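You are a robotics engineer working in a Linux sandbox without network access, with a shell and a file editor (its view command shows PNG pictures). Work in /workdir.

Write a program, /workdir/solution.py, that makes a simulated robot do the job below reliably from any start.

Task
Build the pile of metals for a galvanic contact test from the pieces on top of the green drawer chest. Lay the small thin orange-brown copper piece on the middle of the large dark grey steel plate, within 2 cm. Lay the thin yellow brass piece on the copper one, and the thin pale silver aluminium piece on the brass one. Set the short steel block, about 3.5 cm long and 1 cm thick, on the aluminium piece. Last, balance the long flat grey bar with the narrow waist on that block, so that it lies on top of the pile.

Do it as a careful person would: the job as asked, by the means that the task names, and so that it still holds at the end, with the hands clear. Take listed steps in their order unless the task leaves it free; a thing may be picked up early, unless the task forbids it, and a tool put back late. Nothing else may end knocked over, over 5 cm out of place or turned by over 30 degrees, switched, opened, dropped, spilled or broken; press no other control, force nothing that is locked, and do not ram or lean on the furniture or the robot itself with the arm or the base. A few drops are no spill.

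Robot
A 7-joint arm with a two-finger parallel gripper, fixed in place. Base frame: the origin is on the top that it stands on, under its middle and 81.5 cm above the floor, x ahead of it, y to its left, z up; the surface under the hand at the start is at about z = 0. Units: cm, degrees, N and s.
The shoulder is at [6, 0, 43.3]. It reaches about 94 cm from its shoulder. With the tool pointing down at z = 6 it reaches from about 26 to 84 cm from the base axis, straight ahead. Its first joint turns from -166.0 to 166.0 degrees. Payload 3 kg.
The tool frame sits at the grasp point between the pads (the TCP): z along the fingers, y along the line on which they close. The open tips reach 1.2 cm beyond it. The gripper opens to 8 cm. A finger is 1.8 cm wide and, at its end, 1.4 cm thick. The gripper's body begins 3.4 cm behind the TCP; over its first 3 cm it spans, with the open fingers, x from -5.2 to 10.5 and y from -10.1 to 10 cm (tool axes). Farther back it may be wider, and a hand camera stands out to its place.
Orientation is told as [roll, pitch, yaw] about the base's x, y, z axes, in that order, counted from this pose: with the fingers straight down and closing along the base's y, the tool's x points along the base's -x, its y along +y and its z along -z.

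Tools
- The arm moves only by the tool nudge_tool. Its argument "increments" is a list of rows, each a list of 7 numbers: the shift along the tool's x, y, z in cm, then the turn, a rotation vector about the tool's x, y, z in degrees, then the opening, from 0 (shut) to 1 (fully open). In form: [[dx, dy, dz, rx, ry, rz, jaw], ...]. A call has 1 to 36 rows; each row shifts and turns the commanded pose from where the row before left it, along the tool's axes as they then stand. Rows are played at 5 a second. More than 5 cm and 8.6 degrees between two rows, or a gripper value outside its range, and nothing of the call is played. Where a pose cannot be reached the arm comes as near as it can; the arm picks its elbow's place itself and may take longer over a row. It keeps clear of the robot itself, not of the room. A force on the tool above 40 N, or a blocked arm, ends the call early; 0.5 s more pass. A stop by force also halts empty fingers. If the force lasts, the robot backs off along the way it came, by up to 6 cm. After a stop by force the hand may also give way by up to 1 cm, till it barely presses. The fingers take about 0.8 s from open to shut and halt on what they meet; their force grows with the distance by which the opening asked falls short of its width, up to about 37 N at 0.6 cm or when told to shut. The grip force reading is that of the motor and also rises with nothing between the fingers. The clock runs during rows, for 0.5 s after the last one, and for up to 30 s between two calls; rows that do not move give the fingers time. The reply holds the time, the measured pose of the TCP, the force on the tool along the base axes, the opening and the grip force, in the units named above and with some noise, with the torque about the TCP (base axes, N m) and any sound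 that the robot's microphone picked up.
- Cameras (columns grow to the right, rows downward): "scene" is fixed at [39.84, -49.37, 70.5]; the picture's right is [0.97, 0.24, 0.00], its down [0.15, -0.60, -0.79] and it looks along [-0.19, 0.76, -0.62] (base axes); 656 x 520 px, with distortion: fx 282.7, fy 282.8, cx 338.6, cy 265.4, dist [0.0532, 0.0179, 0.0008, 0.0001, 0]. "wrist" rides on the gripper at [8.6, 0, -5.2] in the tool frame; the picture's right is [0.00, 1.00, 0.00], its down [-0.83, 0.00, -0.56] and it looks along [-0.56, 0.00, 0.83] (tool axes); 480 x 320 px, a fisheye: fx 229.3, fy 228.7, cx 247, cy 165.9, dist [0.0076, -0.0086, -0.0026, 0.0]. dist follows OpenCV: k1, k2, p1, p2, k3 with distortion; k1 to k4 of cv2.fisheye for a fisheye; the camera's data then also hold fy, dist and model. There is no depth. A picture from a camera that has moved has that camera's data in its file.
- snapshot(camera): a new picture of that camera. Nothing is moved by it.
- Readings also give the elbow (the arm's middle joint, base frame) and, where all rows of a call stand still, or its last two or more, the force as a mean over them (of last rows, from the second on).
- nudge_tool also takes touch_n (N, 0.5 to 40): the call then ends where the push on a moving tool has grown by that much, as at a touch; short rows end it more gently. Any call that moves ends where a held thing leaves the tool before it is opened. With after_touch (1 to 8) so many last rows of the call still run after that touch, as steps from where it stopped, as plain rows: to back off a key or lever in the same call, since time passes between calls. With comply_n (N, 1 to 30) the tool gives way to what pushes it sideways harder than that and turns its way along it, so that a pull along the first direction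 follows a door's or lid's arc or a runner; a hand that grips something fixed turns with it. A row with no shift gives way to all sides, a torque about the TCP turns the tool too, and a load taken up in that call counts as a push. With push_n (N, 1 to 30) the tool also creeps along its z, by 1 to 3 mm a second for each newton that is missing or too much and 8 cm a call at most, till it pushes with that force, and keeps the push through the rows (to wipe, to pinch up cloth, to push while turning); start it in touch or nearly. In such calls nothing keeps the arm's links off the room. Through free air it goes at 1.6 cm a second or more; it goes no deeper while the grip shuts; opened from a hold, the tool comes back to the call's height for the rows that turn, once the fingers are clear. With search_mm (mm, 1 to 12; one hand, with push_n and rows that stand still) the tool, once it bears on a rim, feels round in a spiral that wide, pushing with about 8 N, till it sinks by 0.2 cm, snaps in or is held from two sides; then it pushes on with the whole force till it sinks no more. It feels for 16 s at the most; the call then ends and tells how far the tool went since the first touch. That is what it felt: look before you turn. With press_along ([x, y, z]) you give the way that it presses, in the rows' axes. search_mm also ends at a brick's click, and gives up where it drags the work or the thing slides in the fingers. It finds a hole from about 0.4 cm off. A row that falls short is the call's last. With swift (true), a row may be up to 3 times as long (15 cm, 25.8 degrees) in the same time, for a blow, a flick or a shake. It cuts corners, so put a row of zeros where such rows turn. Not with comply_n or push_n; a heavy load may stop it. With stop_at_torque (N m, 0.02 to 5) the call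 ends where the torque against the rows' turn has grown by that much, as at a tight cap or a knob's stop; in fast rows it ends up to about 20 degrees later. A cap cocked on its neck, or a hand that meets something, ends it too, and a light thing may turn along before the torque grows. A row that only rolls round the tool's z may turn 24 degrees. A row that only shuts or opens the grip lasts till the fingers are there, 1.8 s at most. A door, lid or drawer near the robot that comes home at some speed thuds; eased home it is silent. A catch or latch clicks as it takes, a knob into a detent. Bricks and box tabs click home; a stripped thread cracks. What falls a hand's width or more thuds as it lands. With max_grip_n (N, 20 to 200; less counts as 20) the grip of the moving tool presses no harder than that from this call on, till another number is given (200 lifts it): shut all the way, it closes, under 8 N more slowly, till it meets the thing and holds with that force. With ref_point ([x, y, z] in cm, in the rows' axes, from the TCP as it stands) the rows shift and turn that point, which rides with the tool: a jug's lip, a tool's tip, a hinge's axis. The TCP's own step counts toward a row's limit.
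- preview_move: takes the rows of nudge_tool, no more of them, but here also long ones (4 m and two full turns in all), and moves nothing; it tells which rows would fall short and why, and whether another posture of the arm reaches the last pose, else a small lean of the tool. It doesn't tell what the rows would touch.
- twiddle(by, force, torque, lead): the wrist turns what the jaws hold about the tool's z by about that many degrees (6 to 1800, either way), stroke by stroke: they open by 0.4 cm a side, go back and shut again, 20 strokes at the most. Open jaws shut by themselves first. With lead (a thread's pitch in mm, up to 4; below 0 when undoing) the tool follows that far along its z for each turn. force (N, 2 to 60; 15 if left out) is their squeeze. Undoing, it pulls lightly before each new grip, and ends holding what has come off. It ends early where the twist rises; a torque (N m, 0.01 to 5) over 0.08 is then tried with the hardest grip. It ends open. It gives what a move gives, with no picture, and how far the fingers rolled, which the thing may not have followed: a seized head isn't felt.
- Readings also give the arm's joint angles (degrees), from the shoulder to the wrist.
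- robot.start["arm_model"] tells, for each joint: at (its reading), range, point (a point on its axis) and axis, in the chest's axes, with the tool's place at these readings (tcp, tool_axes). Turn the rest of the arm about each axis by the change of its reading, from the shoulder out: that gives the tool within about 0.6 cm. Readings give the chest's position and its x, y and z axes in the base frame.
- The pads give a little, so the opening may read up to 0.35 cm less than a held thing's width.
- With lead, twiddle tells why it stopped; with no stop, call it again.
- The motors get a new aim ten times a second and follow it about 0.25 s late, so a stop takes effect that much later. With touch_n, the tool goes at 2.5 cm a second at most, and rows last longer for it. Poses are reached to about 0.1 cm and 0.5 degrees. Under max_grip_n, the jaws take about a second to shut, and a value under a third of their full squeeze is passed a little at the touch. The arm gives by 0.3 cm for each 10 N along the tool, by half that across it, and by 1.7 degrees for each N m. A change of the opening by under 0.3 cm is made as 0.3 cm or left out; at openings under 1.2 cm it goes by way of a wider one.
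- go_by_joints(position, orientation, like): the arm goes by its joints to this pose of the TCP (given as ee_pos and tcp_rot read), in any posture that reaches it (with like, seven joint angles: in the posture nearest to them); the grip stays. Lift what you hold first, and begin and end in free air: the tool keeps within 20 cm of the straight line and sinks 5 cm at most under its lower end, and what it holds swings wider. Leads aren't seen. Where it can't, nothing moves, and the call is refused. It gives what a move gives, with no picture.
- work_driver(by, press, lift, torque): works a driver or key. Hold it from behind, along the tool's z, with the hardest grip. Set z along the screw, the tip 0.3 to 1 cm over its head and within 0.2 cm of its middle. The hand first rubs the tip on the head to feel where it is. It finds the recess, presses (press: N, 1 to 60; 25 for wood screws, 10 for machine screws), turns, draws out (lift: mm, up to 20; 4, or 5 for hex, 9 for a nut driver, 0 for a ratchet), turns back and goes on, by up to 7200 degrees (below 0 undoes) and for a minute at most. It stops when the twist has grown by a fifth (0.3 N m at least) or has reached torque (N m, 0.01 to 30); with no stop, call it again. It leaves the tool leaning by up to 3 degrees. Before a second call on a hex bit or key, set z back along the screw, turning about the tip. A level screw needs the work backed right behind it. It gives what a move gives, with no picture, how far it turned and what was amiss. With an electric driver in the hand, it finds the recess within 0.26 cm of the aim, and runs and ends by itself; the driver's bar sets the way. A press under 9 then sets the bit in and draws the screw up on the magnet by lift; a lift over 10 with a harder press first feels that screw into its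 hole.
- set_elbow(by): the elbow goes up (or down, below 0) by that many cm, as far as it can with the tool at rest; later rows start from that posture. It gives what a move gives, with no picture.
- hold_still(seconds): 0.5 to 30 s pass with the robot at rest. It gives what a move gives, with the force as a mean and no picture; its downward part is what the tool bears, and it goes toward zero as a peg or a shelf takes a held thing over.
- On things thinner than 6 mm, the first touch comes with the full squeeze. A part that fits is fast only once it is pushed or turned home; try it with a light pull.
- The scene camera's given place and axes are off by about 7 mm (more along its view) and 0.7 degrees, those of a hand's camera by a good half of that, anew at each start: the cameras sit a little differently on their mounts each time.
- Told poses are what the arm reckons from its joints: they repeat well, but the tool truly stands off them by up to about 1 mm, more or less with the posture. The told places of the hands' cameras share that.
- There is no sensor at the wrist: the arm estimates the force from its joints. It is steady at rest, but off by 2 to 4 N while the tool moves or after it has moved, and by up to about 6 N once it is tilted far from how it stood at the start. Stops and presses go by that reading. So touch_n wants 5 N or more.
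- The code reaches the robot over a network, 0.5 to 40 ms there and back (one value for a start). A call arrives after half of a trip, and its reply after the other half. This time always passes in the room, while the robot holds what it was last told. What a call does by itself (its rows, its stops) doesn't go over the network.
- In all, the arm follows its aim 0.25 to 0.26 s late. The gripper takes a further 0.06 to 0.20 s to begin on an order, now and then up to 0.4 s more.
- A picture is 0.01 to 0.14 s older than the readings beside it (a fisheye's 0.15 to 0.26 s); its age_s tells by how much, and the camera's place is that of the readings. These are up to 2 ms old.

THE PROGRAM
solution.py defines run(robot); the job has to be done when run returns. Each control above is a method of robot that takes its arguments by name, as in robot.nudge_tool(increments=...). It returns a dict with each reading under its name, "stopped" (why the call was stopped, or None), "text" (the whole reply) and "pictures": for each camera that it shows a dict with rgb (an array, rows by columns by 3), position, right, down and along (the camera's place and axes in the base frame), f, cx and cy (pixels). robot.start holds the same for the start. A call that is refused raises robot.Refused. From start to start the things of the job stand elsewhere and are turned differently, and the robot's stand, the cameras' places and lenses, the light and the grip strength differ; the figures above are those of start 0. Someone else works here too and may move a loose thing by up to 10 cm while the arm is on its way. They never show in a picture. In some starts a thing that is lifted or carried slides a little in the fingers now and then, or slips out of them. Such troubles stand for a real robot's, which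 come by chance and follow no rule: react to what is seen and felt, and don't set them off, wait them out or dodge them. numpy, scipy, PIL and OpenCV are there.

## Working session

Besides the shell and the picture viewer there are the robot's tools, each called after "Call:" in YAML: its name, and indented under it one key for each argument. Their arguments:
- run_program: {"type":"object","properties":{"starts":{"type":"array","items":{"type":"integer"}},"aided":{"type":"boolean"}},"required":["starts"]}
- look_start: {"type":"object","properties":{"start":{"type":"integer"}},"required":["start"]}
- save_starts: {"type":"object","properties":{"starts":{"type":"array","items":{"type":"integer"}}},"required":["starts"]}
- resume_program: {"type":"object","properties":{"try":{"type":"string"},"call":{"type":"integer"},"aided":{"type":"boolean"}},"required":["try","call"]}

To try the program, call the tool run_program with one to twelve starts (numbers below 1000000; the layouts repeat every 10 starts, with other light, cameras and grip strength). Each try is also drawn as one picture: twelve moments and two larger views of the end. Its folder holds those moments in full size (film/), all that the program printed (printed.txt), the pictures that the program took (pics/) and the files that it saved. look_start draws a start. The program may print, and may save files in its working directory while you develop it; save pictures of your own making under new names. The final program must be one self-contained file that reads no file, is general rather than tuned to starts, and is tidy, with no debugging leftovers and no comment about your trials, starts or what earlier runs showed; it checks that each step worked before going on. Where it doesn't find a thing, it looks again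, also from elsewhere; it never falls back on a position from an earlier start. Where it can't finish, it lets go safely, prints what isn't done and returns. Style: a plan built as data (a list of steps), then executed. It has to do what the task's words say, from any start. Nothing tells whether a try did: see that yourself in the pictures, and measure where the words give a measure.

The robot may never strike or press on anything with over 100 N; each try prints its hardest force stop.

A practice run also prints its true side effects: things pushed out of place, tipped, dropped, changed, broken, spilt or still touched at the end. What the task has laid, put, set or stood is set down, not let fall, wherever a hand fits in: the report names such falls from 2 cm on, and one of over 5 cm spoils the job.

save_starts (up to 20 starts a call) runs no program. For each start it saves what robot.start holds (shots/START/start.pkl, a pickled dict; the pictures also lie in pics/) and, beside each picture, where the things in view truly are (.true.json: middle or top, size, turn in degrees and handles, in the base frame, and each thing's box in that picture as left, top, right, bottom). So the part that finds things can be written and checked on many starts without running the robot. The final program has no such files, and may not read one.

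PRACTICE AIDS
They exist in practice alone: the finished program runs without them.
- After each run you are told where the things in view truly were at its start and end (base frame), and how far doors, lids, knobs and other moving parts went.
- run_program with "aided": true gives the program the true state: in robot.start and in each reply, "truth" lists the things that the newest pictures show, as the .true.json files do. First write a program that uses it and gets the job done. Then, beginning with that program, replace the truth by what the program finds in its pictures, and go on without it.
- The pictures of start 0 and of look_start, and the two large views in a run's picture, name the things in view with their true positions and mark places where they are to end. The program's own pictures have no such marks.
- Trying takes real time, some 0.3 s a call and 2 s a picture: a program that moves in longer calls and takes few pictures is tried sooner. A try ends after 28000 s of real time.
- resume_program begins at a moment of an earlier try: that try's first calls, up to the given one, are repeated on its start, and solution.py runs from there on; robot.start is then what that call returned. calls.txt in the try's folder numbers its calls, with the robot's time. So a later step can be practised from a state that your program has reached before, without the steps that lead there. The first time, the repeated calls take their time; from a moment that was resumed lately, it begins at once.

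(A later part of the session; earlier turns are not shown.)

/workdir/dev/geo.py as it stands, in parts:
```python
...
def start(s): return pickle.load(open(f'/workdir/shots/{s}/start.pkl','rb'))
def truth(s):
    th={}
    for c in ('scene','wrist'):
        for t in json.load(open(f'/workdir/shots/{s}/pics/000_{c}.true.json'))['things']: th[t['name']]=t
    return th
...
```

```bash
cd /workdir; ls runs runs/002_start1 runs/002_start1/pics | head -80; cut -c1-900 runs/002_start1/printed.txt | head -70; cat runs/002_start1/calls.txt | cut -c1-160
```

```text
runs:
002_start1

runs/002_start1:
calls.txt
film
film.png
pics
printed.txt
solution.py

runs/002_start1/pics:
000_scene.json
000_scene.png
000_wrist.json
000_wrist.png
002_wrist.json
002_wrist.png
009_scene.json
009_scene.png
011_scene.json
011_scene.png
013_scene.json
013_scene.png
015_wrist.json
015_wrist.png
017_wrist.json
017_wrist.png
045_wrist.json
045_wrist.png
047_wrist.json
047_wrist.png
049_wrist.json
049_wrist.png
052_wrist.json
052_wrist.png
064_wrist.json
064_wrist.png
067_wrist.json
067_wrist.png
/workdir/runs/002_start1 ['.link', 'solution.py', 'printed.txt', 'pics'] True ['Refused', '_answer', '_n', 'start']
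go [40  0 22] [0, 0, 0] -> [40.02, 0.0, 22.01] [0.0, -0.1, -0.1] F [0.4, 0.6, -0.5] w 7.99 0.1 [-2.1, -7.8, 2.4, 167.1, 0.9, 20.5, -0.5] None t 1.7
real 3.0012898445129395
clock: 1.7
ee_pos: [40.02, 0.0, 22.01]
tcp_rot: [0.0, -0.1, -0.1]
contact_force: [0.4, 0.6, -0.5]
wrist_torque: [-0.22, 0.08, -0.11]
width: 7.99
grip_force: 0.1
joint angles: [-2.1, -7.8, 2.4, 167.1, 0.9, 20.5, -0.5]
elbow: [9.91, 0.22, 75.72]
joints allow a turn about the tool's z of: [130.0, -220.0]
chest position: [-0.0, -0.01, 43.29]
chest axes: [[1.0, 0.0, 0.0], [0.0, 1.0, 0.0], [0.0, 0.0, 1.0]]
dict_keys(['stopped', 'text', 'clock', 'ee_pos', 'tcp_rot', 'contact_force', 'wrist_torque', 'width', 'grip_force', 'joint angles', 'elbow', "joints allow a turn about the tool's z of", 'chest position', 'chest axes', 'truth', 'pictures']) <class 'dict'> []
real 0.8970527648925781
taken dict_keys(['stopped', 'text', 'taken', 'truth', 'pictures']) ['wrist']
real 0.2913079261779785
[20, 0, 1.3] {'stopped': None, 'text': "would fall short: row 1 (row 1: the arm would meet the robot's body; short by 10.2 cm and 0.0 degrees; no clear posture reaches the last pose from here)", 'would fall short': "row 1 (row 1: the arm would meet the robot's body; short by 10.2 cm and 0.0 degrees; no clear posture reaches the last pose from here)", 'truth': [{'name': 'copper coupon', 'centre': [34.4, -8.3, 0.2], 'size': [5.0, 2.5, 0.3], 'yaw': -90.0, 'tilt': 0, 'foot_top_z': [0.0, 0.3]}, {'name': 'mould base plate', 'centre': [52.5, 16.8, 0.4], 'size': [14.0, 10.0, 0.8], 'yaw': 171.0, 'tilt': 0, 'foot_top_z': [0.0, 0.8]}, {'name': 'brass coupon', 'centre': [46.0, -8.8, 0.2], 'size': [5.0, 2.5, 0.3], 'yaw': -146.0, 'tilt': 0, 'foot_top_z': [0.0, 0.3]}, {'name': 'aluminium coupon', 'centre': [35.7, 12.1, 0.2], 'size': [5.0, 2.5, 0.3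], 'yaw': -32.0, 'tilt': 0, 'foot_top_z': [0.0, 0.3]}, {
real 0.3947024345397949
[10.6, 19.9, 1.3] {'stopped': None, 'text': "would fall short: row 1 (row 1: the arm would meet the robot's body; short by 19.7 cm and 24.0 degrees; no clear posture reaches the last pose from here)", 'would fall short': "row 1 (row 1: the arm would meet the robot's body; short by 19.7 cm and 24.0 degrees; no clear posture reaches the last pose from here)", 'truth': [{'name': 'copper coupon', 'centre': [34.4, -8.3, 0.2], 'size': [5.0, 2.5, 0.3], 'yaw': -90.0, 'tilt': 0, 'foot_top_z': [0.0, 0.3]}, {'name': 'mould base plate', 'centre': [52.5, 16.8, 0.4], 'size': [14.0, 10.0, 0.8], 'yaw': 171.0, 'tilt': 0, 'foot_top_z': [0.0, 0.8]}, {'name': 'brass coupon', 'centre': [46.0, -8.8, 0.2], 'size': [5.0, 2.5, 0.3], 'yaw': -146.0, 'tilt': 0, 'foot_top_z': [0.0, 0.3]}, {'name': 'aluminium coupon', 'centre': [35.7, 12.1, 0.2], 'size': [5.0, 2.5, 0.3], 'yaw': -32.0, 'tilt': 0, 'foot_top_z': [0.0, 0
real 0.5331802368164062
[5.2, -21.8, 1.3] {'stopped': None, 'text': "would fall short: row 1 (row 1: the arm would meet the robot's body; short by 24.6 cm and 29.0 degrees; no clear posture reaches the last pose from here; it does with the tool turned by [12.0, 9.0, 0.0] degrees about the base axes)", 'would fall short': "row 1 (row 1: the arm would meet the robot's body; short by 24.6 cm and 29.0 degrees; no clear posture reaches the last pose from here; it does with the tool turned by [12.0, 9.0, 0.0] degrees about the base axes)", 'truth': [{'name': 'copper coupon', 'centre': [34.4, -8.3, 0.2], 'size': [5.0, 2.5, 0.3], 'yaw': -90.0, 'tilt': 0, 'foot_top_z': [0.0, 0.3]}, {'name': 'mould base plate', 'centre': [52.5, 16.8, 0.4], 'size': [14.0, 10.0, 0.8], 'yaw': 171.0, 'tilt': 0, 'foot_top_z': [0.0, 0.8]},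 {'name': 'brass coupon', 'centre': [46.0, -8.8, 0.2], 'size': [5.0, 2.5, 0.3], 'yaw': -146.0, 'tilt': 0, 
real 0.7511775493621826
[30, 0, 1.3] {'stopped': None, 'text': 'every row is in reach', 'every row is in reach': '', 'truth': [{'name': 'copper coupon', 'centre': [34.4, -8.3, 0.2], 'size': [5.0, 2.5, 0.3], 'yaw': -90.0, 'tilt': 0, 'foot_top_z': [0.0, 0.3]}, {'name': 'mould base plate', 'centre': [52.5, 16.8, 0.4], 'size': [14.0, 10.0, 0.8], 'yaw': 171.0, 'tilt': 0, 'foot_top_z': [0.0, 0.8]}, {'name': 'brass coupon', 'centre': [46.0, -8.8, 0.2], 'size': [5.0, 2.5, 0.3], 'yaw': -146.0, 'tilt': 0, 'foot_top_z': [0.0, 0.3]}, {'name': 'aluminium coupon', 'centre': [35.7, 12.1, 0.2], 'size': [5.0, 2.5, 0.3], 'yaw': -32.0, 'tilt': 0, 'foot_top_z': [0.0, 0.3]}, {'name': 'gauge block', 'centre': [25.7, -5.1, 0.5], 'size': [3.5, 1.4, 1.0], 'yaw': 143.0, 'tilt': 0, 'foot_top_z': [0.0, 1.0]}, {'name': 'tensile bar', 'centre': [63.4, -7.8, 0.2], 'size': [15.0, 2.2, 0.4], 'yaw': -46.0, 'tilt': 0, 'foot_top_z': [0.0, 0.4]}, 
real 0.6375827789306641
[90, 0, 1.3] {'stopped': None, 'text': 'would fall short: row 1 (row 1: the arm is stretched; short by 6.3 cm and 0.0 degrees; no clear posture reaches the last pose from here)', 'would fall short': 'row 1 (row 1: the arm is stretched; short by 6.3 cm and 0.0 degrees; no clear posture reaches the last pose from here)', 'truth': [{'name': 'copper coupon', 'centre': [34.4, -8.3, 0.2], 'size': [5.0, 2.5, 0.3], 'yaw': -90.0, 'tilt': 0, 'foot_top_z': [0.0, 0.3]}, {'name': 'mould base plate', 'centre': [52.5, 16.8, 0.4], 'size': [14.0, 10.0, 0.8], 'yaw': 171.0, 'tilt': 0, 'foot_top_z': [0.0, 0.8]}, {'name': 'brass coupon', 'centre': [46.0, -8.8, 0.2], 'size': [5.0, 2.5, 0.3], 'yaw': -146.0, 'tilt': 0, 'foot_top_z': [0.0, 0.3]}, {'name': 'aluminium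 coupon', 'centre': [35.7, 12.1, 0.2], 'size': [5.0, 2.5, 0.3], 'yaw': -32.0, 'tilt': 0, 'foot_top_z': [0.0, 0.3]}, {'name': 'gauge block', 'centre':
go [ 40 -15  35] [0, 0, 0] -> [39.97, -15.05, 34.98] [0.2, -0.1, 0.0] F [0.0, 3.2, -0.4] w 7.99 0.0 [-13.5, -24.8, -10.9, 156.7, -5.9, 47.8, -19.4] None t 3.3
go [ 40 -15  35] [0, 0, 90] -> [39.97, -14.99, 35.03] [0.2, 0.1, 90.3] F [-0.6, 0.8, -1.0] w 7.99 0.1 [2.2, -27.1, -27.0, 156.3, -16.0, 49.4, -101.9] None t 6.3
go [ 40 -15  35] [0, 0, -90] -> [40.07, -14.83, 34.96] [0.0, -0.1, -119.2] F [-0.8, 0.8, -0.3] w 7.99 0.0 [62.2, -98.8, -68.3, 149.0, -75.7, 108.6, -208.9] None t 10.9
go [34.4 -8.3 12. ] [0, 0, -90] -> [39.97, -14.65, 34.65] [0.0, -0.2, -119.3] F [-0.4, 0.8, 0.2] w 7.99 0.0 [62.0, -98.7, -68.8, 149.5, -76.0, 108.3, -208.6] None t 11.6
go [34.4 -8.3  5. ] [0, 0, -90] -> [39.91, -14.27, 33.74] [0.1, -0.7, -118.8] F [-0.8, 0.8, 1.1] w 4.81 0.1 [61.7, -98.6, -70.1, 150.5, -77.2, 107.7, -208.6] None t 12.9
go [34.4 -8.3  2. ] [0, 0, -90] -> [39.78, -14.07, 33.14] [0.1, -0.7, -118.8] F [-0.9, 1.3, 0.7] w 4.81 0.1 [61.3, -98.7, -71.0, 151.1, -77.8, 107.2, -208.5] None t 13.6
go [34.4 -8.3  0.8] [0, 0, -90] -> [35.01, -7.12, 1.37] [-1.5, -3.3, -96.7] F [-1.0, 0.8, 0.5] w 4.81 0.0 [83.9, -69.5, -131.6, 149.7, -117.6, 55.6, -207.8] None t 85.4
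clock: 85.4
ee_pos: [35.01, -7.12, 1.37]
tcp_rot: [-1.5, -3.3, -96.7]
contact_force: [-1.0, 0.8, 0.5]
wrist_torque: [-0.23, -0.08, -0.13]
width: 4.81
grip_force: 0.0
joint angles: [83.9, -69.5, -131.6, 149.7, -117.6, 55.6, -207.8]
elbow: [8.8, -31.99, 49.2]
joints allow a turn about the tool's z of: [340.0, -20.0]
chest position: [-0.0, -0.01, 43.29]
chest axes: [[1.0, 0.0, 0.0], [0.0, 1.0, 0.0], [0.0, 0.0, 1.0]]
clock: 86.4
ee_pos: [35.01, -7.12, 1.37]
tcp_rot: [-1.5, -3.3, -96.7]
contact_force: [-0.8, 0.8, 0.9]
mean force: [-1.05, 0.74, 0.62]
wrist_torque: [-0.23, -0.08, -0.13]
width: 4.81
grip_force: 0.0
joint angles: [83.9, -69.5, -131.6, 149.7, -117.6, 55.6, -207.8]
elbow: [8.8, -31.99, 49.2]
chest position: [-0.0, -0.01, 43.29]
chest axes: [[1.0, 0.0, 0.0], [0.0, 1.0, 0.0], [0.0, 0.0, 1.0]]
[35.01, -7.12, 1.37] [-1.0, 0.7, 0.5]
[35.02, -7.11, 1.51] [-0.2, 1.7, 0.7]
[35.03, -7.11, 1.51] [-0.1, 1.8, 0.7]
[35.03, -7.11, 1.51] [-0.2, 1.8, 0.9]
go [34.4  -8.3   1.27] [0, 0, -90] -> [34.36, -8.29, 1.28] [0.1, 0.2, -89.9] F [-0.2, 2.8, -1.1] w 4.81 0.1 [96.9, -55.8, -142.1, 147.5, -116.2, 34.3, -208.7] None t 90.0
go [34.36 -8.29  1.28] [0, 0, -90] -> [34.42, -8.36, 1.27] [-0.1, -0.3, -89.8] F [-0.4, 2.9, -0.8] w 2.39 20.9 [97.3, -55.7, -142.0, 147.5, -116.0, 34.8, -208.6] None t 91.2
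clock: 91.2
ee_pos: [34.42, -8.36, 1.27]
tcp_rot: [-0.1, -0.3, -89.8]
contact_force: [-0.4, 2.9, -0.8]
wrist_torque: [-0.46, -0.06, -0.04]
1 1.7 s nudge_tool
2 1.7 s snapshot
3 1.7 s preview_move
4 1.7 s preview_move
5 1.8 s preview_move
6 1.8 s preview_move
7 1.8 s preview_move
8 3.3 s nudge_tool
9 3.3 s snapshot
10 6.3 s nudge_tool
11 6.3 s snapshot
12 10.9 s nudge_tool
13 10.9 s snapshot
14 11.6 s nudge_tool
15 11.6 s snapshot
16 12.9 s nudge_tool
17 12.9 s snapshot
18 13.6 s nudge_tool
19 21.3 s nudge_tool
20 29.1 s nudge_tool
21 36.8 s nudge_tool
22 44.5 s nudge_tool
23 52.2 s nudge_tool
24 59.9 s nudge_tool
25 67.6 s nudge_tool
26 75.3 s nudge_tool
27 83.1 s nudge_tool
28 85.4 s nudge_tool
29 86.4 s hold_still
30 87.1 s nudge_tool
31 87.8 s nudge_tool
32 88.5 s nudge_tool
33 89.3 s nudge_tool
34 90.0 s nudge_tool
35 90.0 s snapshot
36 91.2 s nudge_tool
37 91.2 s snapshot
38 92.5 s nudge_tool
39 92.5 s snapshot
40 94.4 s nudge_tool
41 94.4 s snapshot
42 95.5 s nudge_tool
43 103.2 s nudge_tool
44 111.0 s nudge_tool
45 118.7 s nudge_tool
46 126.4 s nudge_tool
47 131.7 s nudge_tool
48 132.9 s nudge_tool
49 132.9 s snapshot
50 133.7 s nudge_tool
51 133.7 s snapshot
```

View /workdir/runs/002_start1/film.png

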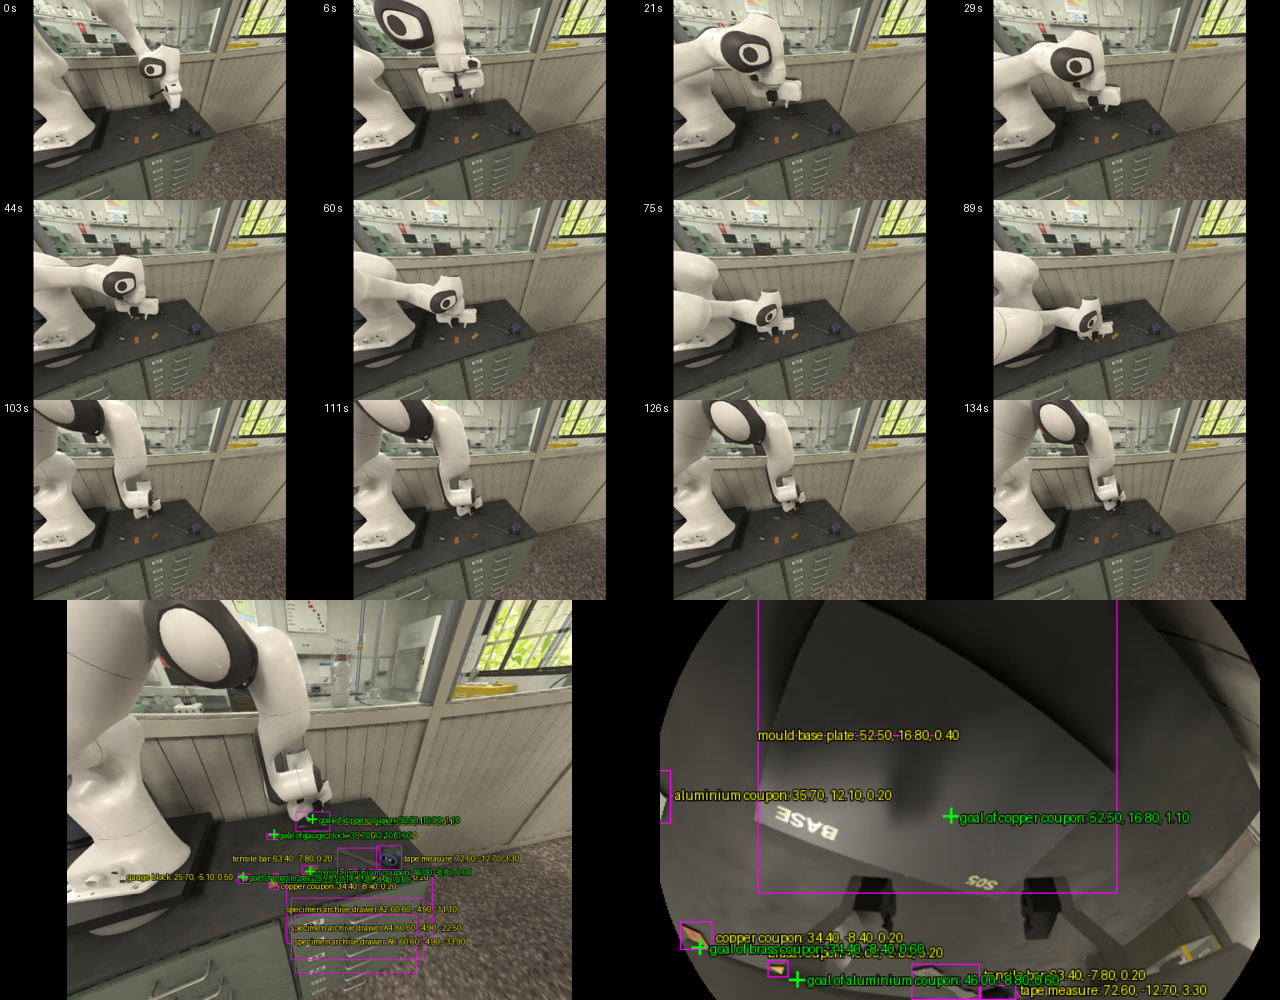

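```bash
cd /workdir; python3 -c "
import cv2,numpy as np
p='runs/002_start1/pics/'
ims=[cv2.imread(p+f'{n:03d}_wrist.png') for n in (2,45,47,49)]
ims=[cv2.resize(i,None,fx=1.6,fy=1.6,interpolation=cv2.INTER_CUBIC) for i in ims]
cv2.imwrite('view/a.png',np.vstack([np.hstack(ims[:2]),np.hstack(ims[2:])]))
ims=[cv2.imread(p+f'{n:03d}_scene.png')[0:330,150:560] for n in (9,11,13)]
cv2.imwrite('view/b.png',cv2.resize(np.hstack(ims),None,fx=1.5,fy=1.5,interpolation=cv2.INTER_CUBIC))
"
```

```text
(no output)
```

View /workdir/view/a.png

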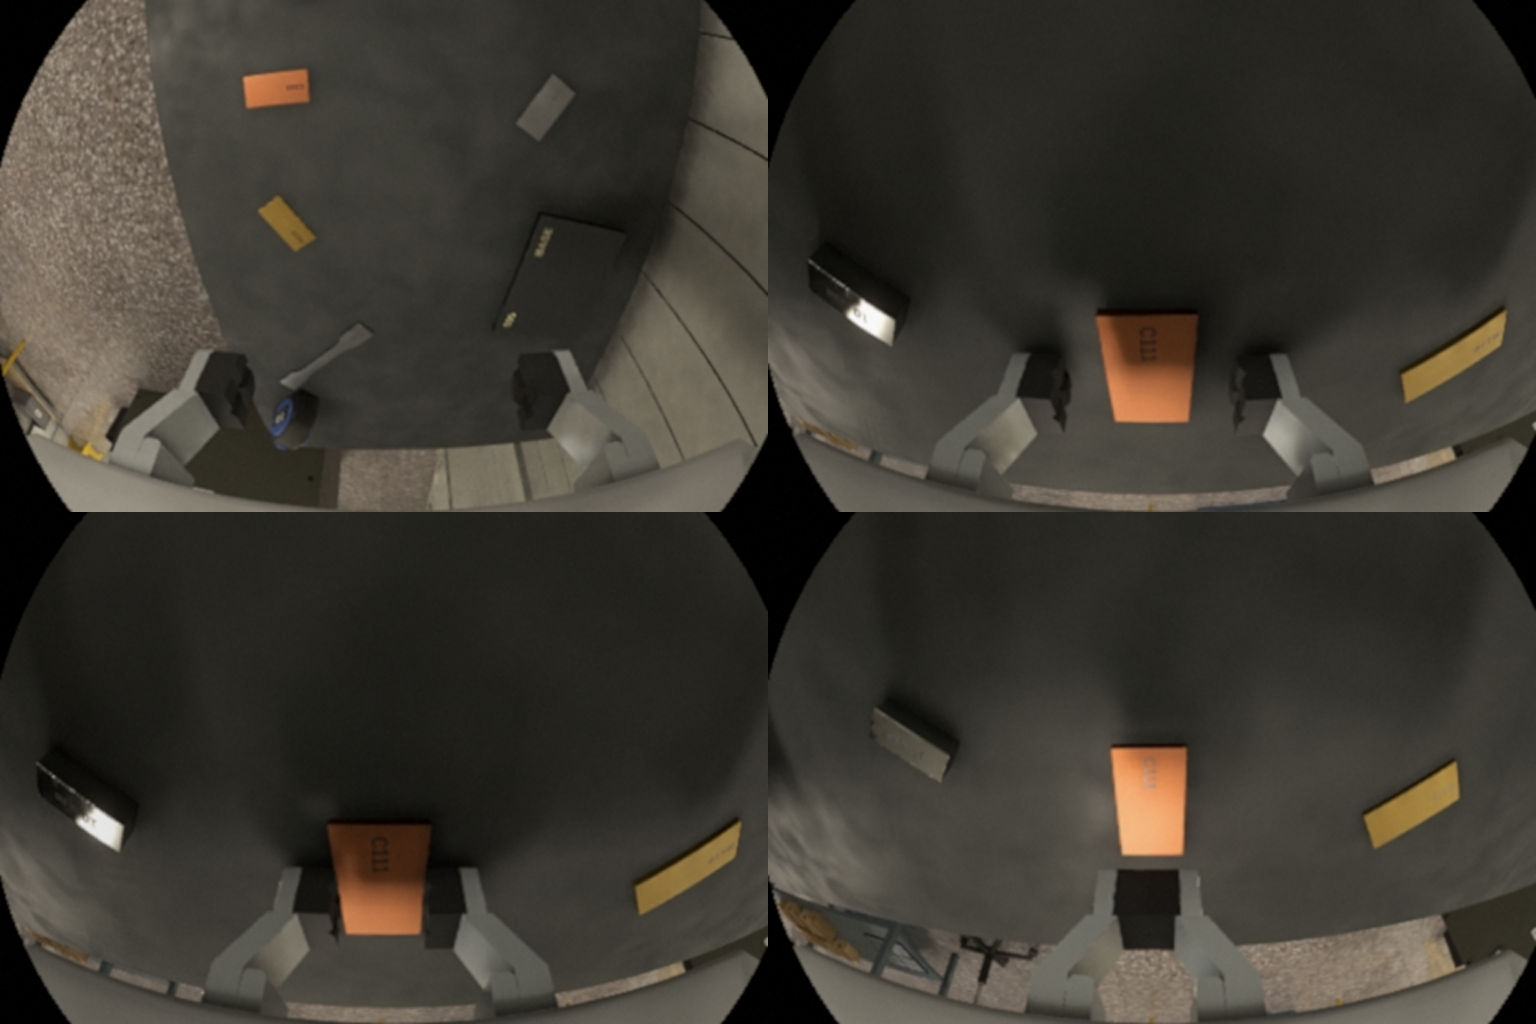

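View /workdir/view/b.png

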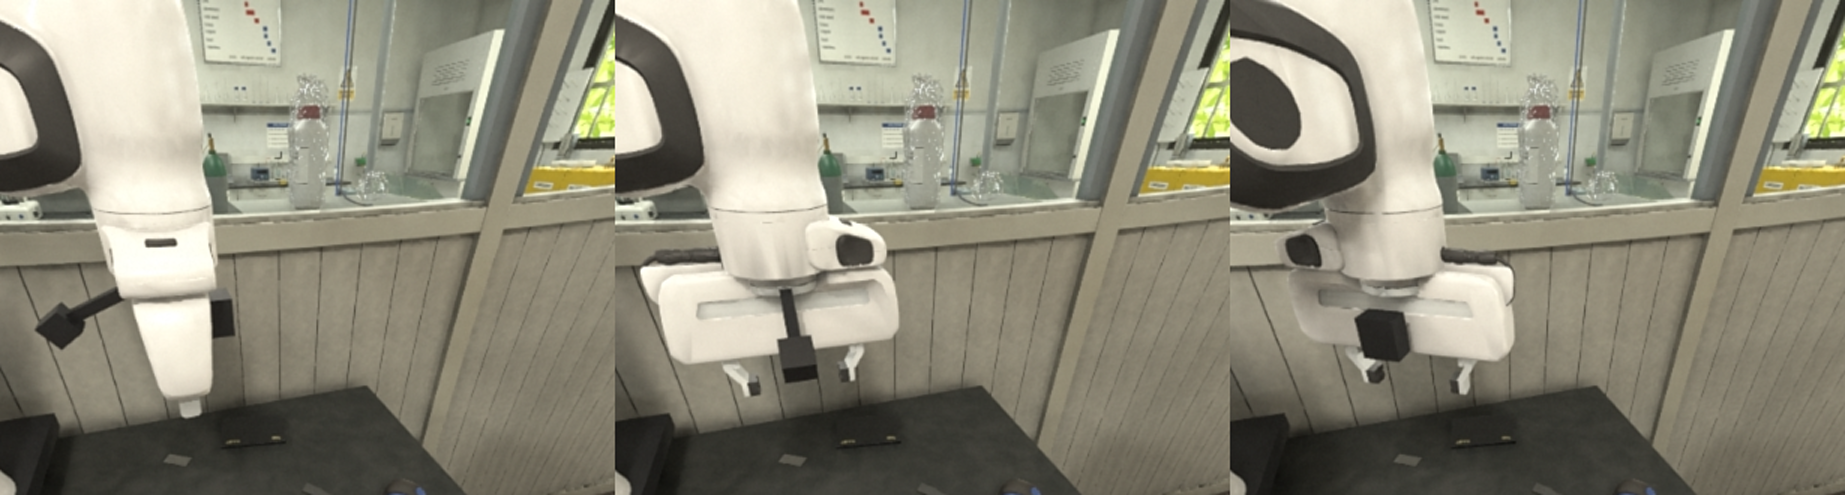

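```bash
cd /workdir && cat > dev/lab.py <<'EOF'
"""experiment helpers"""
import numpy as np, time, os, sys, pickle
from scipy.spatial.transform import Rotation as Rot
R0=np.diag([-1.,1,-1])
def rot(rpy): return Rot.from_euler('xyz',rpy,degrees=True).as_matrix()@R0
def rpy(R): return Rot.from_matrix(R@R0).as_euler('xyz',degrees=True)
def hand(yaw,tilt=0,roll=0): return Rot.from_euler('ZYX',[yaw,tilt,roll],degrees=True).as_matrix()@R0
class Kin:
    def __init__(s,start):
        m=start['arm_model']; C=np.array(start['chest axes']).T; o=np.array(start['chest position'])
        s.q0=np.array(m['at']); s.lim=np.array(m['range']); s.pt=np.array(m['point'])@C.T+o; s.ax=np.array(m['axis'])@C.T
        s.ax/=np.linalg.norm(s.ax,axis=1)[:,None]
        s.p=C@m['tcp']+o; s.R=C@np.array(m['tool_axes']).T
    def fk(s,q):
        R=np.eye(3); t=np.zeros(3); P=[];A=[]
        for i in range(7):
            P.append(R@s.pt[i]+t); A.append(R@s.ax[i])
            Ri=Rot.from_rotvec(s.ax[i]*(q[i]-s.q0[i]),degrees=True).as_matrix()
            t=t+R@(s.pt[i]-Ri@s.pt[i]); R=R@Ri
        return R@s.p+t,R@s.R,np.array(P),np.array(A)
    def ik(s,p,R,yaw):
        az=np.degrees(np.arctan2(p[1],p[0]-6))
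        q=np.array([az,20,0,135,0,25,az-yaw],float)
        for it in range(60):
            pp,RR,P,A=s.fk(q); e=np.r_[p-pp,30*Rot.from_matrix(R@RR.T).as_rotvec()]
            J=np.vstack([np.cross(A,pp-P).T,30*A.T]); J=np.vstack([J,[0,0,30,0,0,0,0]]); e=np.r_[e,-30*np.radians(q[2])]
            dq=np.linalg.solve(J.T@J+1*np.eye(7),J.T@e); q+=np.degrees(dq*min(1,.3/np.abs(dq).max()))
            if np.abs(e).max()<.02: break
        return q
class Arm:
    def __init__(s,robot): s.r=robot; s.last=robot.start; s.jaw=1.; s.kin=Kin(robot.start); s.n=0
    def pose(s): return np.array(s.last['ee_pos']),rot(s.last['tcp_rot'])
    def show(s,tag=''):
        l=s.last; print(tag,'->',l['ee_pos'],l['tcp_rot'],'F',l.get('mean force',l['contact_force']),'w',l['width'],l['grip_force'],[round(x) for x in l['joint angles']],l['stopped'],'t',l['clock'])
    def rows(s,p,R,step=4.,turn=8.,jaw=None):
        p0,Ra=s.pose(); rv=Rot.from_matrix(Ra.T@R).as_rotvec(degrees=True)
        n=int(max(1,np.ceil(np.linalg.norm(p-p0)/step),np.ceil(np.linalg.norm(rv)/turn)))
        out=[]
        if jaw is not None: s.jaw=jaw
        for i in range(n):
            Ri=Ra@Rot.from_rotvec(rv*i/n,degrees=True).as_matrix()
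            out.append([*map(float,Ri.T@(p-p0)/n),*map(float,rv/n),s.jaw])
        return out
    def go(s,p,R,step=4.,jaw=None,quiet=False,**k):
        rows=s.rows(np.array(p,float),R,step,jaw=jaw)
        for i in range(0,len(rows),36):
            s.last=s.r.nudge_tool(increments=rows[i:i+36],**k)
            if s.last['stopped']: break
        if not quiet: s.show('go %s'%np.round(p,2))
        return s.last
    def rel(s,d,n=1,jaw=None,still=0,**k):
        if jaw is not None: s.jaw=jaw
        _,R=s.pose(); d=R.T@np.array(d,float)/n
        s.last=s.r.nudge_tool(increments=[[*map(float,d),0,0,0,s.jaw]]*n+[[0,0,0,0,0,0,s.jaw]]*still,**k); s.show('rel'); return s.last
    def joints(s,p,yaw,tilt=0,roll=0):
        R=hand(yaw,tilt,roll); q=s.kin.ik(np.array(p,float),R,yaw)
        s.last=s.r.go_by_joints(position=[*map(float,p)],orientation=[*map(float,rpy(R))],like=[*map(float,q)]); s.show('joints %s %s'%(p,np.round(q)))
    def snap(s,cam='wrist',tag=None):
        r=s.r.snapshot(camera=cam); s.n+=1
        pickle.dump(dict(cam=r['pictures'][cam],truth=r.get('truth'),last={k:v for k,v in s.last.items() if k not in('pictures','truth')},tag=tag,name=cam),open(f'snap{s.n:03d}.pkl','wb'))
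        if r.get('truth'): s.truth={**getattr(s,'truth',{}),**{t['name'].split()[0]:t for t in r['truth']}}
        return r
EOF
cat > solution.py <<'EOF'
import sys; sys.path.insert(0,'/workdir/dev')
from lab import *
def run(robot):
    a=Arm(robot)
    p,R,_,_=a.kin.fk(robot.start['joint angles']); print(p,rpy(R))
    a.joints([34.4,-8.3,14],-90); print(a.last['text'])
    p,R,_,_=a.kin.fk(a.last['joint angles']); print(p,rpy(R))
    H=hand(-90)
    a.go([34.4,-8.3,2],H,jaw=.55)
    a.go([34.4,-8.3,1.6],H)
    for i in range(9): a.rel([0,0,-.07],still=3)
    for i in range(5): a.rel([0,0,.07],still=3)
    a.go([34.4,-8.3,2],H)
    a.go([34.4,-8.3,0.7],H,step=.1,touch_n=6); print(a.last['text'])
    a.rel([0,0,0],still=3)
    for z,g in ((1.25,200),(1.2,200),(1.15,200),(1.2,20),(1.3,20)):
        a.snap(); c=a.truth['copper']['centre']; print('---',z,g,a.truth['copper'])
        a.go([c[0],c[1],2],H,jaw=.55)
        a.go([c[0],c[1],z],H)
        a.rel([0,0,0],jaw=0,max_grip_n=g,still=2)
        a.rel([0,0,1.5],n=5)
        a.rel([0,0,0],still=5)
        a.snap(); print(a.truth['copper'])
        if a.last['width']>1: a.go([c[0],c[1],z],H,step=.3)
        a.rel([0,0,0],jaw=.55)
EOF
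```

```text
(no output)
```

Call:
run_program:
  starts: [1]
  aided: true

```text
start 1: the program ran to its end; ended at 70 s after 63 calls; force stops 0; side effects: none; picture: runs/003_start1/film.png
truly, at the start (base frame, cm): copper coupon middle [34.4, -8.3, 0.2], turned -90.0 degrees; mould base plate middle [52.5, 16.8, 0.4], turned 171.0 degrees; brass coupon middle [46.0, -8.8, 0.2], turned -146.0 degrees; aluminium coupon middle [35.7, 12.1, 0.2], turned -32.0 degrees; gauge block middle [25.7, -5.1, 0.5], turned 143.0 degrees; tensile bar middle [63.4, -7.8, 0.2], turned -46.0 degrees; tape measure middle [72.6, -12.7, 3.3], turned -43.0 degrees; specimen archive drawer A2 middle [60.6, -4.9, -11.1], slid to 0.0 (shut 0.0, open 33.5)
truly, at the end (base frame, cm): copper coupon middle [39.8, -9.2, 0.2], turned -90.0 degrees; mould base plate middle [52.5, 16.8, 0.4], turned 171.0 degrees; brass coupon middle [46.2, -8.8, 0.2], turned -146.0 degrees; gauge block middle [25.7, -5.1, 0.5], turned 143.0 degrees; tensile bar middle [63.4, -7.8, 0.2], turned -46.0 degrees; specimen archive drawer A2 middle [60.6, -4.9, -11.1], slid to 0.0 (shut 0.0, open 33.5); specimen archive drawer A1 middle [11.4, -4.8, -11.1], slid to 0.0 (shut 0.0, open 33.5); specimen archive drawer A4 middle [60.6, -4.9, -22.5], slid to 0.0 (shut 0.0, open 33.5); tape measure middle [72.6, -12.7, 3.3], turned -43.0 degrees; specimen archive drawer A3 middle [11.4, -4.8, -22.5], slid to 0.0 (shut 0.0, open 33.5); specimen archive drawer A6 middle [60.6, -4.9, -33.9], slid to 0.0 (shut 0.0, open 33.5)
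truly, parts that move: specimen archive drawer A2 slides from 0 (shut) to 335 (open) mm: 0 at the start, 0 to 0 on the way, 0 at the end; specimen archive drawer A1 slides from 0 (shut) to 335 (open) mm: 0 at the start, 0 to 0 on the way, 0 at the end; specimen archive drawer A3 slides from 0 (shut) to 335 (open) mm: 0 at the start, 0 to 0 on the way, 0 at the end; specimen archive drawer A4 slides from 0 (shut) to 335 (open) mm: 0 at the start, 0 to 0 on the way, 0 at the end; specimen archive drawer A5 slides from 0 (shut) to 335 (open) mm: 0 at the start, 0 to 0 on the way, 0 at the end; specimen archive drawer A6 slides from 0 (shut) to 335 (open) mm: 0 at the start, 0 to 0 on the way, 0 at the end
0.6, 3.0] w 2.39 21.1 [-16, 42, 2, 152, 6, -14, 69] None t 50.1
rel -> [39.74, -9.15, 1.26] [0.0, 0.0, -90.0] F [-0.21, 0.51, 1.86] w 4.39 0.1 [-16, 42, 2, 152, 6, -14, 69] None t 51.0
--- 1.2 20 {'name': 'copper coupon', 'centre': [39.7, -9.2, 0.2], 'size': [5.0, 2.5, 0.3], 'yaw': -90.0, 'tilt': 0, 'foot_top_z': [0.0, 0.3]}
go [39.7 -9.2  2. ] -> [39.68, -9.25, 1.91] [0.0, 0.0, -90.0] F [0.2, 0.8, -1.9] w 4.39 0.0 [-16, 41, 2, 152, 6, -13, 69] None t 51.8
go [39.7 -9.2  1.2] -> [39.7, -9.23, 1.27] [0.0, 0.0, -90.0] F [-1.5, 0.2, 0.6] w 4.39 0.1 [-16, 42, 2, 152, 6, -14, 69] None t 52.5
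rel -> [39.69, -9.24, 1.27] [0.0, 0.0, -90.0] F [-1.62, 0.22, 0.68] w 2.39 20.8 [-16, 42, 2, 152, 6, -14, 69] None t 54.0
rel -> [39.66, -9.22, 2.72] [0.0, 0.0, -90.0] F [-1.1, 2.3, -1.8] w 2.39 21.4 [-16, 39, 2, 153, 7, -12, 69] None t 55.5
rel -> [39.66, -9.22, 2.7] [0.0, 0.0, -90.0] F [-1.11, 2.17, -1.75] w 2.39 21.3 [-16, 39, 2, 153, 7, -12, 69] None t 57.2
{'name': 'copper coupon', 'centre': [39.6, -9.2, 1.6], 'size': [5.0, 2.5, 0.3], 'yaw': -90.0, 'tilt': 0, 'foot_top_z': [1.4, 1.7]}
go [39.7 -9.2  1.2] -> [39.78, -9.2, 1.27] [0.0, 0.0, -90.0] F [0.6, 0.6, 0.5] w 2.39 21.4 [-16, 42, 2, 152, 7, -14, 69] None t 59.0
rel -> [39.78, -9.21, 1.27] [0.0, 0.0, -90.0] F [0.25, 0.53, 0.06] w 4.39 0.1 [-16, 42, 2, 152, 7, -14, 69] None t 60.1
--- 1.3 20 {'name': 'copper coupon', 'centre': [39.8, -9.2, 0.2], 'size': [5.0, 2.5, 0.3], 'yaw': -90.0, 'tilt': 0, 'foot_top_z': [0.0, 0.3]}
go [39.8 -9.2  2. ] -> [39.77, -9.19, 1.92] [0.1, 0.0, -90.0] F [0.1, 0.1, -2.3] w 4.39 0.0 [-16, 41, 2, 152, 7, -13, 69] None t 60.8
go [39.8 -9.2  1.3] -> [39.79, -9.19, 1.37] [0.0, 0.0, -90.0] F [-0.6, 1.5, -0.2] w 4.39 0.2 [-16, 42, 2, 152, 7, -14, 69] None t 61.6
rel -> [39.79, -9.19, 1.37] [0.0, 0.0, -90.0] F [-0.53, 1.47, -0.21] w 2.39 20.6 [-16, 42, 2, 152, 7, -14, 69] None t 63.1
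rel -> [39.8, -9.19, 2.89] [0.1, 0.0, -90.0] F [-1.0, 1.2, -2.1] w 2.39 21.0 [-16, 39, 2, 153, 7, -12, 69] None t 64.6
rel -> [39.79, -9.2, 2.87] [0.0, 0.0, -90.0] F [-1.17, 1.35, -2.17] w 2.39 21.1 [-16, 39, 2, 153, 7, -12, 69] None t 66.3
{'name': 'copper coupon', 'centre': [39.8, -9.2, 1.7], 'size': [5.0, 2.5, 0.3], 'yaw': -90.0, 'tilt': 0, 'foot_top_z': [1.5, 1.8]}
go [39.8 -9.2  1.3] -> [39.79, -9.2, 1.33] [0.1, 0.0, -90.0] F [-1.3, 1.7, 3.0] w 2.39 20.7 [-16, 42, 2, 152, 7, -14, 69] None t 68.0
rel -> [39.79, -9.2, 1.32] [0.0, 0.0, -90.0] F [-0.6, 1.78, 0.8] w 4.39 0.1 [-16, 42, 2, 152, 7, -14, 69] None t 69.6
```

```bash
cd /workdir; cut -c1-220 $(ls -d runs/* | tail -1)/printed.txt
```

```text
[55.57487317 -7.02425505 22.97496409] [-0.00374894 -0.10342902 -0.01396195]
joints [34.4, -8.3, 14] [-16.   9.  -0. 172.  -0.  -1.  74.] -> [34.39, -8.3, 13.99] [0.2, 0.1, -89.9] F [1.0, 1.2, -0.1] w 7.99 0.1 [-17, 9, 1, 172, 4, -1, 71] None t 2.6
clock: 2.6
ee_pos: [34.39, -8.3, 13.99]
tcp_rot: [0.2, 0.1, -89.9]
contact_force: [1.0, 1.2, -0.1]
wrist_torque: [-0.16, 0.17, 0.01]
width: 7.99
grip_force: 0.1
joint angles: [-16.7, 9.1, 1.3, 171.9, 3.6, -1.1, 71.0]
elbow: [18.6, -3.62, 73.2]
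chest position: [-0.0, -0.01, 43.29]
chest axes: [[1.0, 0.0, 0.0], [0.0, 1.0, 0.0], [0.0, 0.0, 1.0]]
[34.34788873 -8.31190026 13.96890032] [  0.13296966   0.10736002 -90.02409423]
go [34.4 -8.3  2. ] -> [34.33, -8.3, 1.99] [-0.3, -0.3, -90.1] F [-0.2, 1.5, 0.7] w 4.39 0.1 [-17, 42, 2, 160, 4, -21, 70] None t 3.7
go [34.4 -8.3  1.6] -> [34.44, -8.34, 1.61] [-0.1, 0.2, -90.0] F [-0.9, 1.0, -1.0] w 4.39 0.1 [-18, 42, 2, 159, 4, -22, 70] None t 4.5
rel -> [34.43, -8.34, 1.61] [-0.1, 0.2, -90.0] F [-0.79, 1.03, -0.81] w 4.39 0.0 [-18, 42, 2, 159, 4, -22, 70] None t 5.8
rel -> [34.41, -8.35, 1.49] [-0.1, 0.2, -90.0] F [-0.55, 0.72, -1.05] w 4.39 0.0 [-18, 43, 2, 159, 4, -22, 70] None t 7.1
rel -> [34.43, -8.34, 1.39] [-0.1, 0.2, -90.0] F [0.02, -0.1, -0.08] w 4.39 0.0 [-18, 43, 2, 159, 4, -22, 70] None t 8.4
rel -> [34.41, -8.35, 1.3] [-0.1, 0.2, -90.0] F [-0.34, 0.45, 0.3] w 4.39 0.1 [-18, 43, 2, 159, 4, -22, 70] None t 9.7
rel -> [34.41, -8.35, 1.3] [-0.1, 0.2, -90.0] F [-0.56, 0.71, 0.49] w 4.39 0.0 [-18, 43, 2, 159, 4, -22, 70] None t 11.0
rel -> [34.41, -8.35, 1.26] [0.0, 0.1, -90.0] F [-0.56, 0.86, 3.04] w 4.39 0.1 [-18, 43, 2, 159, 4, -22, 70] None t 12.4
rel -> [34.42, -8.35, 1.26] [0.0, 0.1, -90.0] F [-0.78, 0.96, 4.38] w 4.39 0.0 [-18, 43, 2, 159, 4, -22, 70] None t 13.7
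rel -> [34.42, -8.35, 1.25] [0.0, 0.1, -90.0] F [-1.36, 1.11, 7.44] w 4.39 0.0 [-18, 43, 2, 159, 4, -22, 70] None t 15.0
rel -> [34.42, -8.35, 1.25] [0.0, 0.0, -90.0] F [-1.85, 1.31, 10.26] w 4.39 0.0 [-18, 43, 2, 159, 4, -22, 70] None t 16.3
rel -> [34.42, -8.35, 1.25] [0.0, 0.1, -90.0] F [-1.36, 1.13, 7.53] w 4.39 0.0 [-18, 43, 2, 159, 4, -22, 70] None t 17.6
rel -> [34.42, -8.35, 1.26] [0.0, 0.1, -90.0] F [-0.81, 0.95, 4.55] w 4.39 0.0 [-18, 43, 2, 159, 4, -22, 70] None t 18.9
rel -> [34.42, -8.35, 1.26] [0.0, 0.1, -90.0] F [-0.76, 1.01, 4.62] w 4.39 0.1 [-18, 43, 2, 159, 4, -22, 70] None t 20.3
rel -> [34.43, -8.36, 1.26] [-0.1, 0.2, -90.0] F [-0.64, 0.86, 1.49] w 4.39 0.0 [-18, 43, 2, 159, 4, -22, 70] None t 21.6
rel -> [34.44, -8.37, 1.36] [-0.1, 0.2, -90.0] F [-1.1, 0.96, 0.62] w 4.39 0.0 [-18, 43, 2, 159, 4, -22, 70] None t 22.9
go [34.4 -8.3  2. ] -> [34.38, -8.23, 1.97] [0.3, 0.0, -90.0] F [-1.7, 0.6, 0.1] w 4.39 0.0 [-18, 42, 2, 160, 4, -22, 70] None t 23.8
go [34.4 -8.3  0.7] -> [34.43, -8.35, 1.26] [0.4, 0.0, -90.0] F [-0.9, 1.1, 0.3] w 4.39 0.0 [-18, 44, 2, 159, 4, -23, 70] stopped in row 9: the force on the tool changed by as much as was asked; the commanded pose now li
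clock: 26.1
ee_pos: [34.43, -8.35, 1.26]
tcp_rot: [0.4, 0.0, -90.0]
contact_force: [-0.9, 1.1, 0.3]
wrist_torque: [-0.17, 0.03, -0.21]
width: 4.39
grip_force: 0.0
joint angles: [-18.3, 43.5, 2.4, 158.9, 3.9, -22.8, 69.8]
elbow: [32.4, -8.41, 60.49]
joints allow a turn about the tool's z of: [100.0, -340.0]
chest position: [-0.0, -0.01, 43.29]
chest axes: [[1.0, 0.0, 0.0], [0.0, 1.0, 0.0], [0.0, 0.0, 1.0]]
stopped in row 9: the force on the tool changed by as much as was asked; the commanded pose now lies on the row's line, as far along as the tool got
rel -> [34.42, -8.35, 1.26] [0.4, 0.0, -90.0] F [-0.86, 0.86, 0.59] w 4.39 0.0 [-18, 44, 2, 159, 4, -23, 70] None t 27.5
--- 1.25 200 {'name': 'copper coupon', 'centre': [39.4, -9.0, 0.2], 'size': [5.0, 2.5, 0.3], 'yaw': -87.0, 'tilt': 0, 'foot_top_z': [0.0, 0.3]}
go [39.4 -9.   2. ] -> [39.45, -8.98, 1.96] [-0.2, 0.2, -90.0] F [-0.7, 1.2, -1.0] w 4.39 0.1 [-16, 40, 2, 153, 6, -13, 70] None t 28.4
go [39.4  -9.    1.25] -> [39.34, -8.99, 1.52] [0.1, -0.3, -90.0] F [-2.0, 1.2, 8.7] w 4.36 0.0 [-16, 42, 2, 153, 6, -14, 70] None t 29.1
rel -> [39.41, -9.01, 1.52] [0.0, -0.1, -90.0] F [0.94, 1.39, 8.51] w 0.0 14.3 [-16, 42, 2, 152, 6, -14, 70] None t 30.6
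rel -> [39.37, -8.96, 2.72] [-0.1, -0.1, -90.0] F [-1.3, 0.7, -1.4] w 0.0 13.8 [-16, 39, 2, 154, 6, -13, 70] None t 32.2
rel -> [39.37, -8.96, 2.71] [-0.1, -0.1, -90.0] F [-1.24, 0.71, -1.35] w 0.0 14.1 [-16, 39, 2, 154, 6, -13, 70] None t 33.9
{'name': 'copper coupon', 'centre': [39.7, -9.2, 0.2], 'size': [5.0, 2.5, 0.3], 'yaw': -93.0, 'tilt': 0, 'foot_top_z': [0.0, 0.3]}
rel -> [39.37, -8.96, 2.7] [-0.1, -0.1, -90.0] F [-1.23, 0.72, -1.37] w 4.45 0.1 [-16, 39, 2, 154, 6, -13, 70] None t 35.2
--- 1.2 200 {'name': 'copper coupon', 'centre': [39.7, -9.2, 0.2], 'size': [5.0, 2.5, 0.3], 'yaw': -93.0, 'tilt': 0, 'foot_top_z': [0.0, 0.3]}
go [39.7 -9.2  2. ] -> [39.64, -9.22, 2.05] [-0.2, -0.1, -90.0] F [-0.8, 2.5, 0.0] w 4.45 0.0 [-16, 40, 2, 153, 6, -13, 70] None t 36.0
go [39.7 -9.2  1.2] -> [39.69, -9.22, 1.26] [-0.1, -0.1, -90.0] F [-4.3, 1.4, 3.4] w 4.39 0.0 [-16, 42, 2, 152, 6, -14, 70] None t 36.7
rel -> [39.71, -9.24, 1.26] [0.0, 0.0, -90.0] F [-2.7, 1.09, 3.49] w 2.41 20.9 [-16, 42, 2, 152, 6, -14, 70] None t 38.0
rel -> [39.7, -9.23, 2.71] [0.0, 0.0, -90.0] F [-1.8, 0.7, -1.9] w 0.0 12.8 [-16, 39, 2, 153, 6, -12, 70] stopped in row 5: the held thing left the tool; the commanded pose is now the measured one t 39.5
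rel -> [39.7, -9.23, 2.69] [0.0, 0.0, -90.0] F [-1.66, 0.5, -1.81] w 0.0 13.1 [-16, 39, 2, 153, 6, -12, 70] None t 41.2
{'name': 'copper coupon', 'centre': [39.7, -9.2, 0.2], 'size': [5.0, 2.5, 0.3], 'yaw': -90.0, 'tilt': 0, 'foot_top_z': [0.0, 0.3]}
rel -> [39.7, -9.23, 2.68] [0.0, 0.0, -90.0] F [-1.68, 0.51, -1.81] w 4.43 0.0 [-16, 39, 2, 153, 6, -12, 70] None t 42.4
--- 1.15 200 {'name': 'copper coupon', 'centre': [39.7, -9.2, 0.2], 'size': [5.0, 2.5, 0.3], 'yaw': -90.0, 'tilt': 0, 'foot_top_z': [0.0, 0.3]}
go [39.7 -9.2  2. ] -> [39.69, -9.27, 2.03] [0.0, 0.0, -90.0] F [-0.8, 0.5, 0.6] w 4.43 0.1 [-16, 40, 2, 152, 6, -13, 69] None t 43.1
go [39.7  -9.2   1.15] -> [39.74, -9.13, 1.24] [0.0, 0.0, -90.0] F [-0.8, 1.7, 6.2] w 4.43 0.0 [-16, 42, 2, 152, 6, -14, 69] None t 43.8
rel -> [39.76, -9.14, 1.24] [0.0, 0.0, -89.9] F [-0.76, 1.76, 3.63] w 2.39 21.0 [-16, 42, 2, 152, 6, -14, 69] None t 45.3
rel -> [39.68, -9.12, 2.6] [-0.1, 0.0, -89.9] F [-0.6, 1.1, -2.1] w 2.39 20.7 [-16, 39, 2, 153, 6, -12, 69] None t 46.9
rel -> [39.69, -9.13, 2.59] [-0.1, 0.0, -89.9] F [-0.75, 1.0, -2.07] w 2.39 20.7 [-16, 39, 2, 153, 6, -12, 69] None t 48.6
{'name': 'copper coupon', 'centre': [39.7, -9.2, 1.5], 'size': [5.0, 2.5, 0.3], 'yaw': -90.0, 'tilt': 0, 'foot_top_z': [1.4, 1.7]}
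go [39.7  -9.2   1.15] -> [39.74, -9.15, 1.26] [0.0, 0.0, -90.0] F [-0.1, 0.6, 3.0] w 2.39 21.1 [-16, 42, 2, 152, 6, -14, 69] None t 50.1
rel -> [39.74, -9.15, 1.26] [0.0, 0.0, -90.0] F [-0.21, 0.51, 1.86] w 4.39 0.1 [-16, 42, 2, 152, 6, -14, 69] None t 51.0
--- 1.2 20 {'name': 'copper coupon', 'centre': [39.7, -9.2, 0.2], 'size': [5.0, 2.5, 0.3], 'yaw': -90.0, 'tilt': 0, 'foot_top_z': [0.0, 0.3]}
go [39.7 -9.2  2. ] -> [39.68, -9.25, 1.91] [0.0, 0.0, -90.0] F [0.2, 0.8, -1.9] w 4.39 0.0 [-16, 41, 2, 152, 6, -13, 69] None t 51.8
go [39.7 -9.2  1.2] -> [39.7, -9.23, 1.27] [0.0, 0.0, -90.0] F [-1.5, 0.2, 0.6] w 4.39 0.1 [-16, 42, 2, 152, 6, -14, 69] None t 52.5
rel -> [39.69, -9.24, 1.27] [0.0, 0.0, -90.0] F [-1.62, 0.22, 0.68] w 2.39 20.8 [-16, 42, 2, 152, 6, -14, 69] None t 54.0
rel -> [39.66, -9.22, 2.72] [0.0, 0.0, -90.0] F [-1.1, 2.3, -1.8] w 2.39 21.4 [-16, 39, 2, 153, 7, -12, 69] None t 55.5
rel -> [39.66, -9.22, 2.7] [0.0, 0.0, -90.0] F [-1.11, 2.17, -1.75] w 2.39 21.3 [-16, 39, 2, 153, 7, -12, 69] None t 57.2
{'name': 'copper coupon', 'centre': [39.6, -9.2, 1.6], 'size': [5.0, 2.5, 0.3], 'yaw': -90.0, 'tilt': 0, 'foot_top_z': [1.4, 1.7]}
go [39.7 -9.2  1.2] -> [39.78, -9.2, 1.27] [0.0, 0.0, -90.0] F [0.6, 0.6, 0.5] w 2.39 21.4 [-16, 42, 2, 152, 7, -14, 69] None t 59.0
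rel -> [39.78, -9.21, 1.27] [0.0, 0.0, -90.0] F [0.25, 0.53, 0.06] w 4.39 0.1 [-16, 42, 2, 152, 7, -14, 69] None t 60.1
--- 1.3 20 {'name': 'copper coupon', 'centre': [39.8, -9.2, 0.2], 'size': [5.0, 2.5, 0.3], 'yaw': -90.0, 'tilt': 0, 'foot_top_z': [0.0, 0.3]}
go [39.8 -9.2  2. ] -> [39.77, -9.19, 1.92] [0.1, 0.0, -90.0] F [0.1, 0.1, -2.3] w 4.39 0.0 [-16, 41, 2, 152, 7, -13, 69] None t 60.8
go [39.8 -9.2  1.3] -> [39.79, -9.19, 1.37] [0.0, 0.0, -90.0] F [-0.6, 1.5, -0.2] w 4.39 0.2 [-16, 42, 2, 152, 7, -14, 69] None t 61.6
rel -> [39.79, -9.19, 1.37] [0.0, 0.0, -90.0] F [-0.53, 1.47, -0.21] w 2.39 20.6 [-16, 42, 2, 152, 7, -14, 69] None t 63.1
rel -> [39.8, -9.19, 2.89] [0.1, 0.0, -90.0] F [-1.0, 1.2, -2.1] w 2.39 21.0 [-16, 39, 2, 153, 7, -12, 69] None t 64.6
rel -> [39.79, -9.2, 2.87] [0.0, 0.0, -90.0] F [-1.17, 1.35, -2.17] w 2.39 21.1 [-16, 39, 2, 153, 7, -12, 69] None t 66.3
{'name': 'copper coupon', 'centre': [39.8, -9.2, 1.7], 'size': [5.0, 2.5, 0.3], 'yaw': -90.0, 'tilt': 0, 'foot_top_z': [1.5, 1.8]}
go [39.8 -9.2  1.3] -> [39.79, -9.2, 1.33] [0.1, 0.0, -90.0] F [-1.3, 1.7, 3.0] w 2.39 20.7 [-16, 42, 2, 152, 7, -14, 69] None t 68.0
rel -> [39.79, -9.2, 1.32] [0.0, 0.0, -90.0] F [-0.6, 1.78, 0.8] w 4.39 0.1 [-16, 42, 2, 152, 7, -14, 69] None t 69.6
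```

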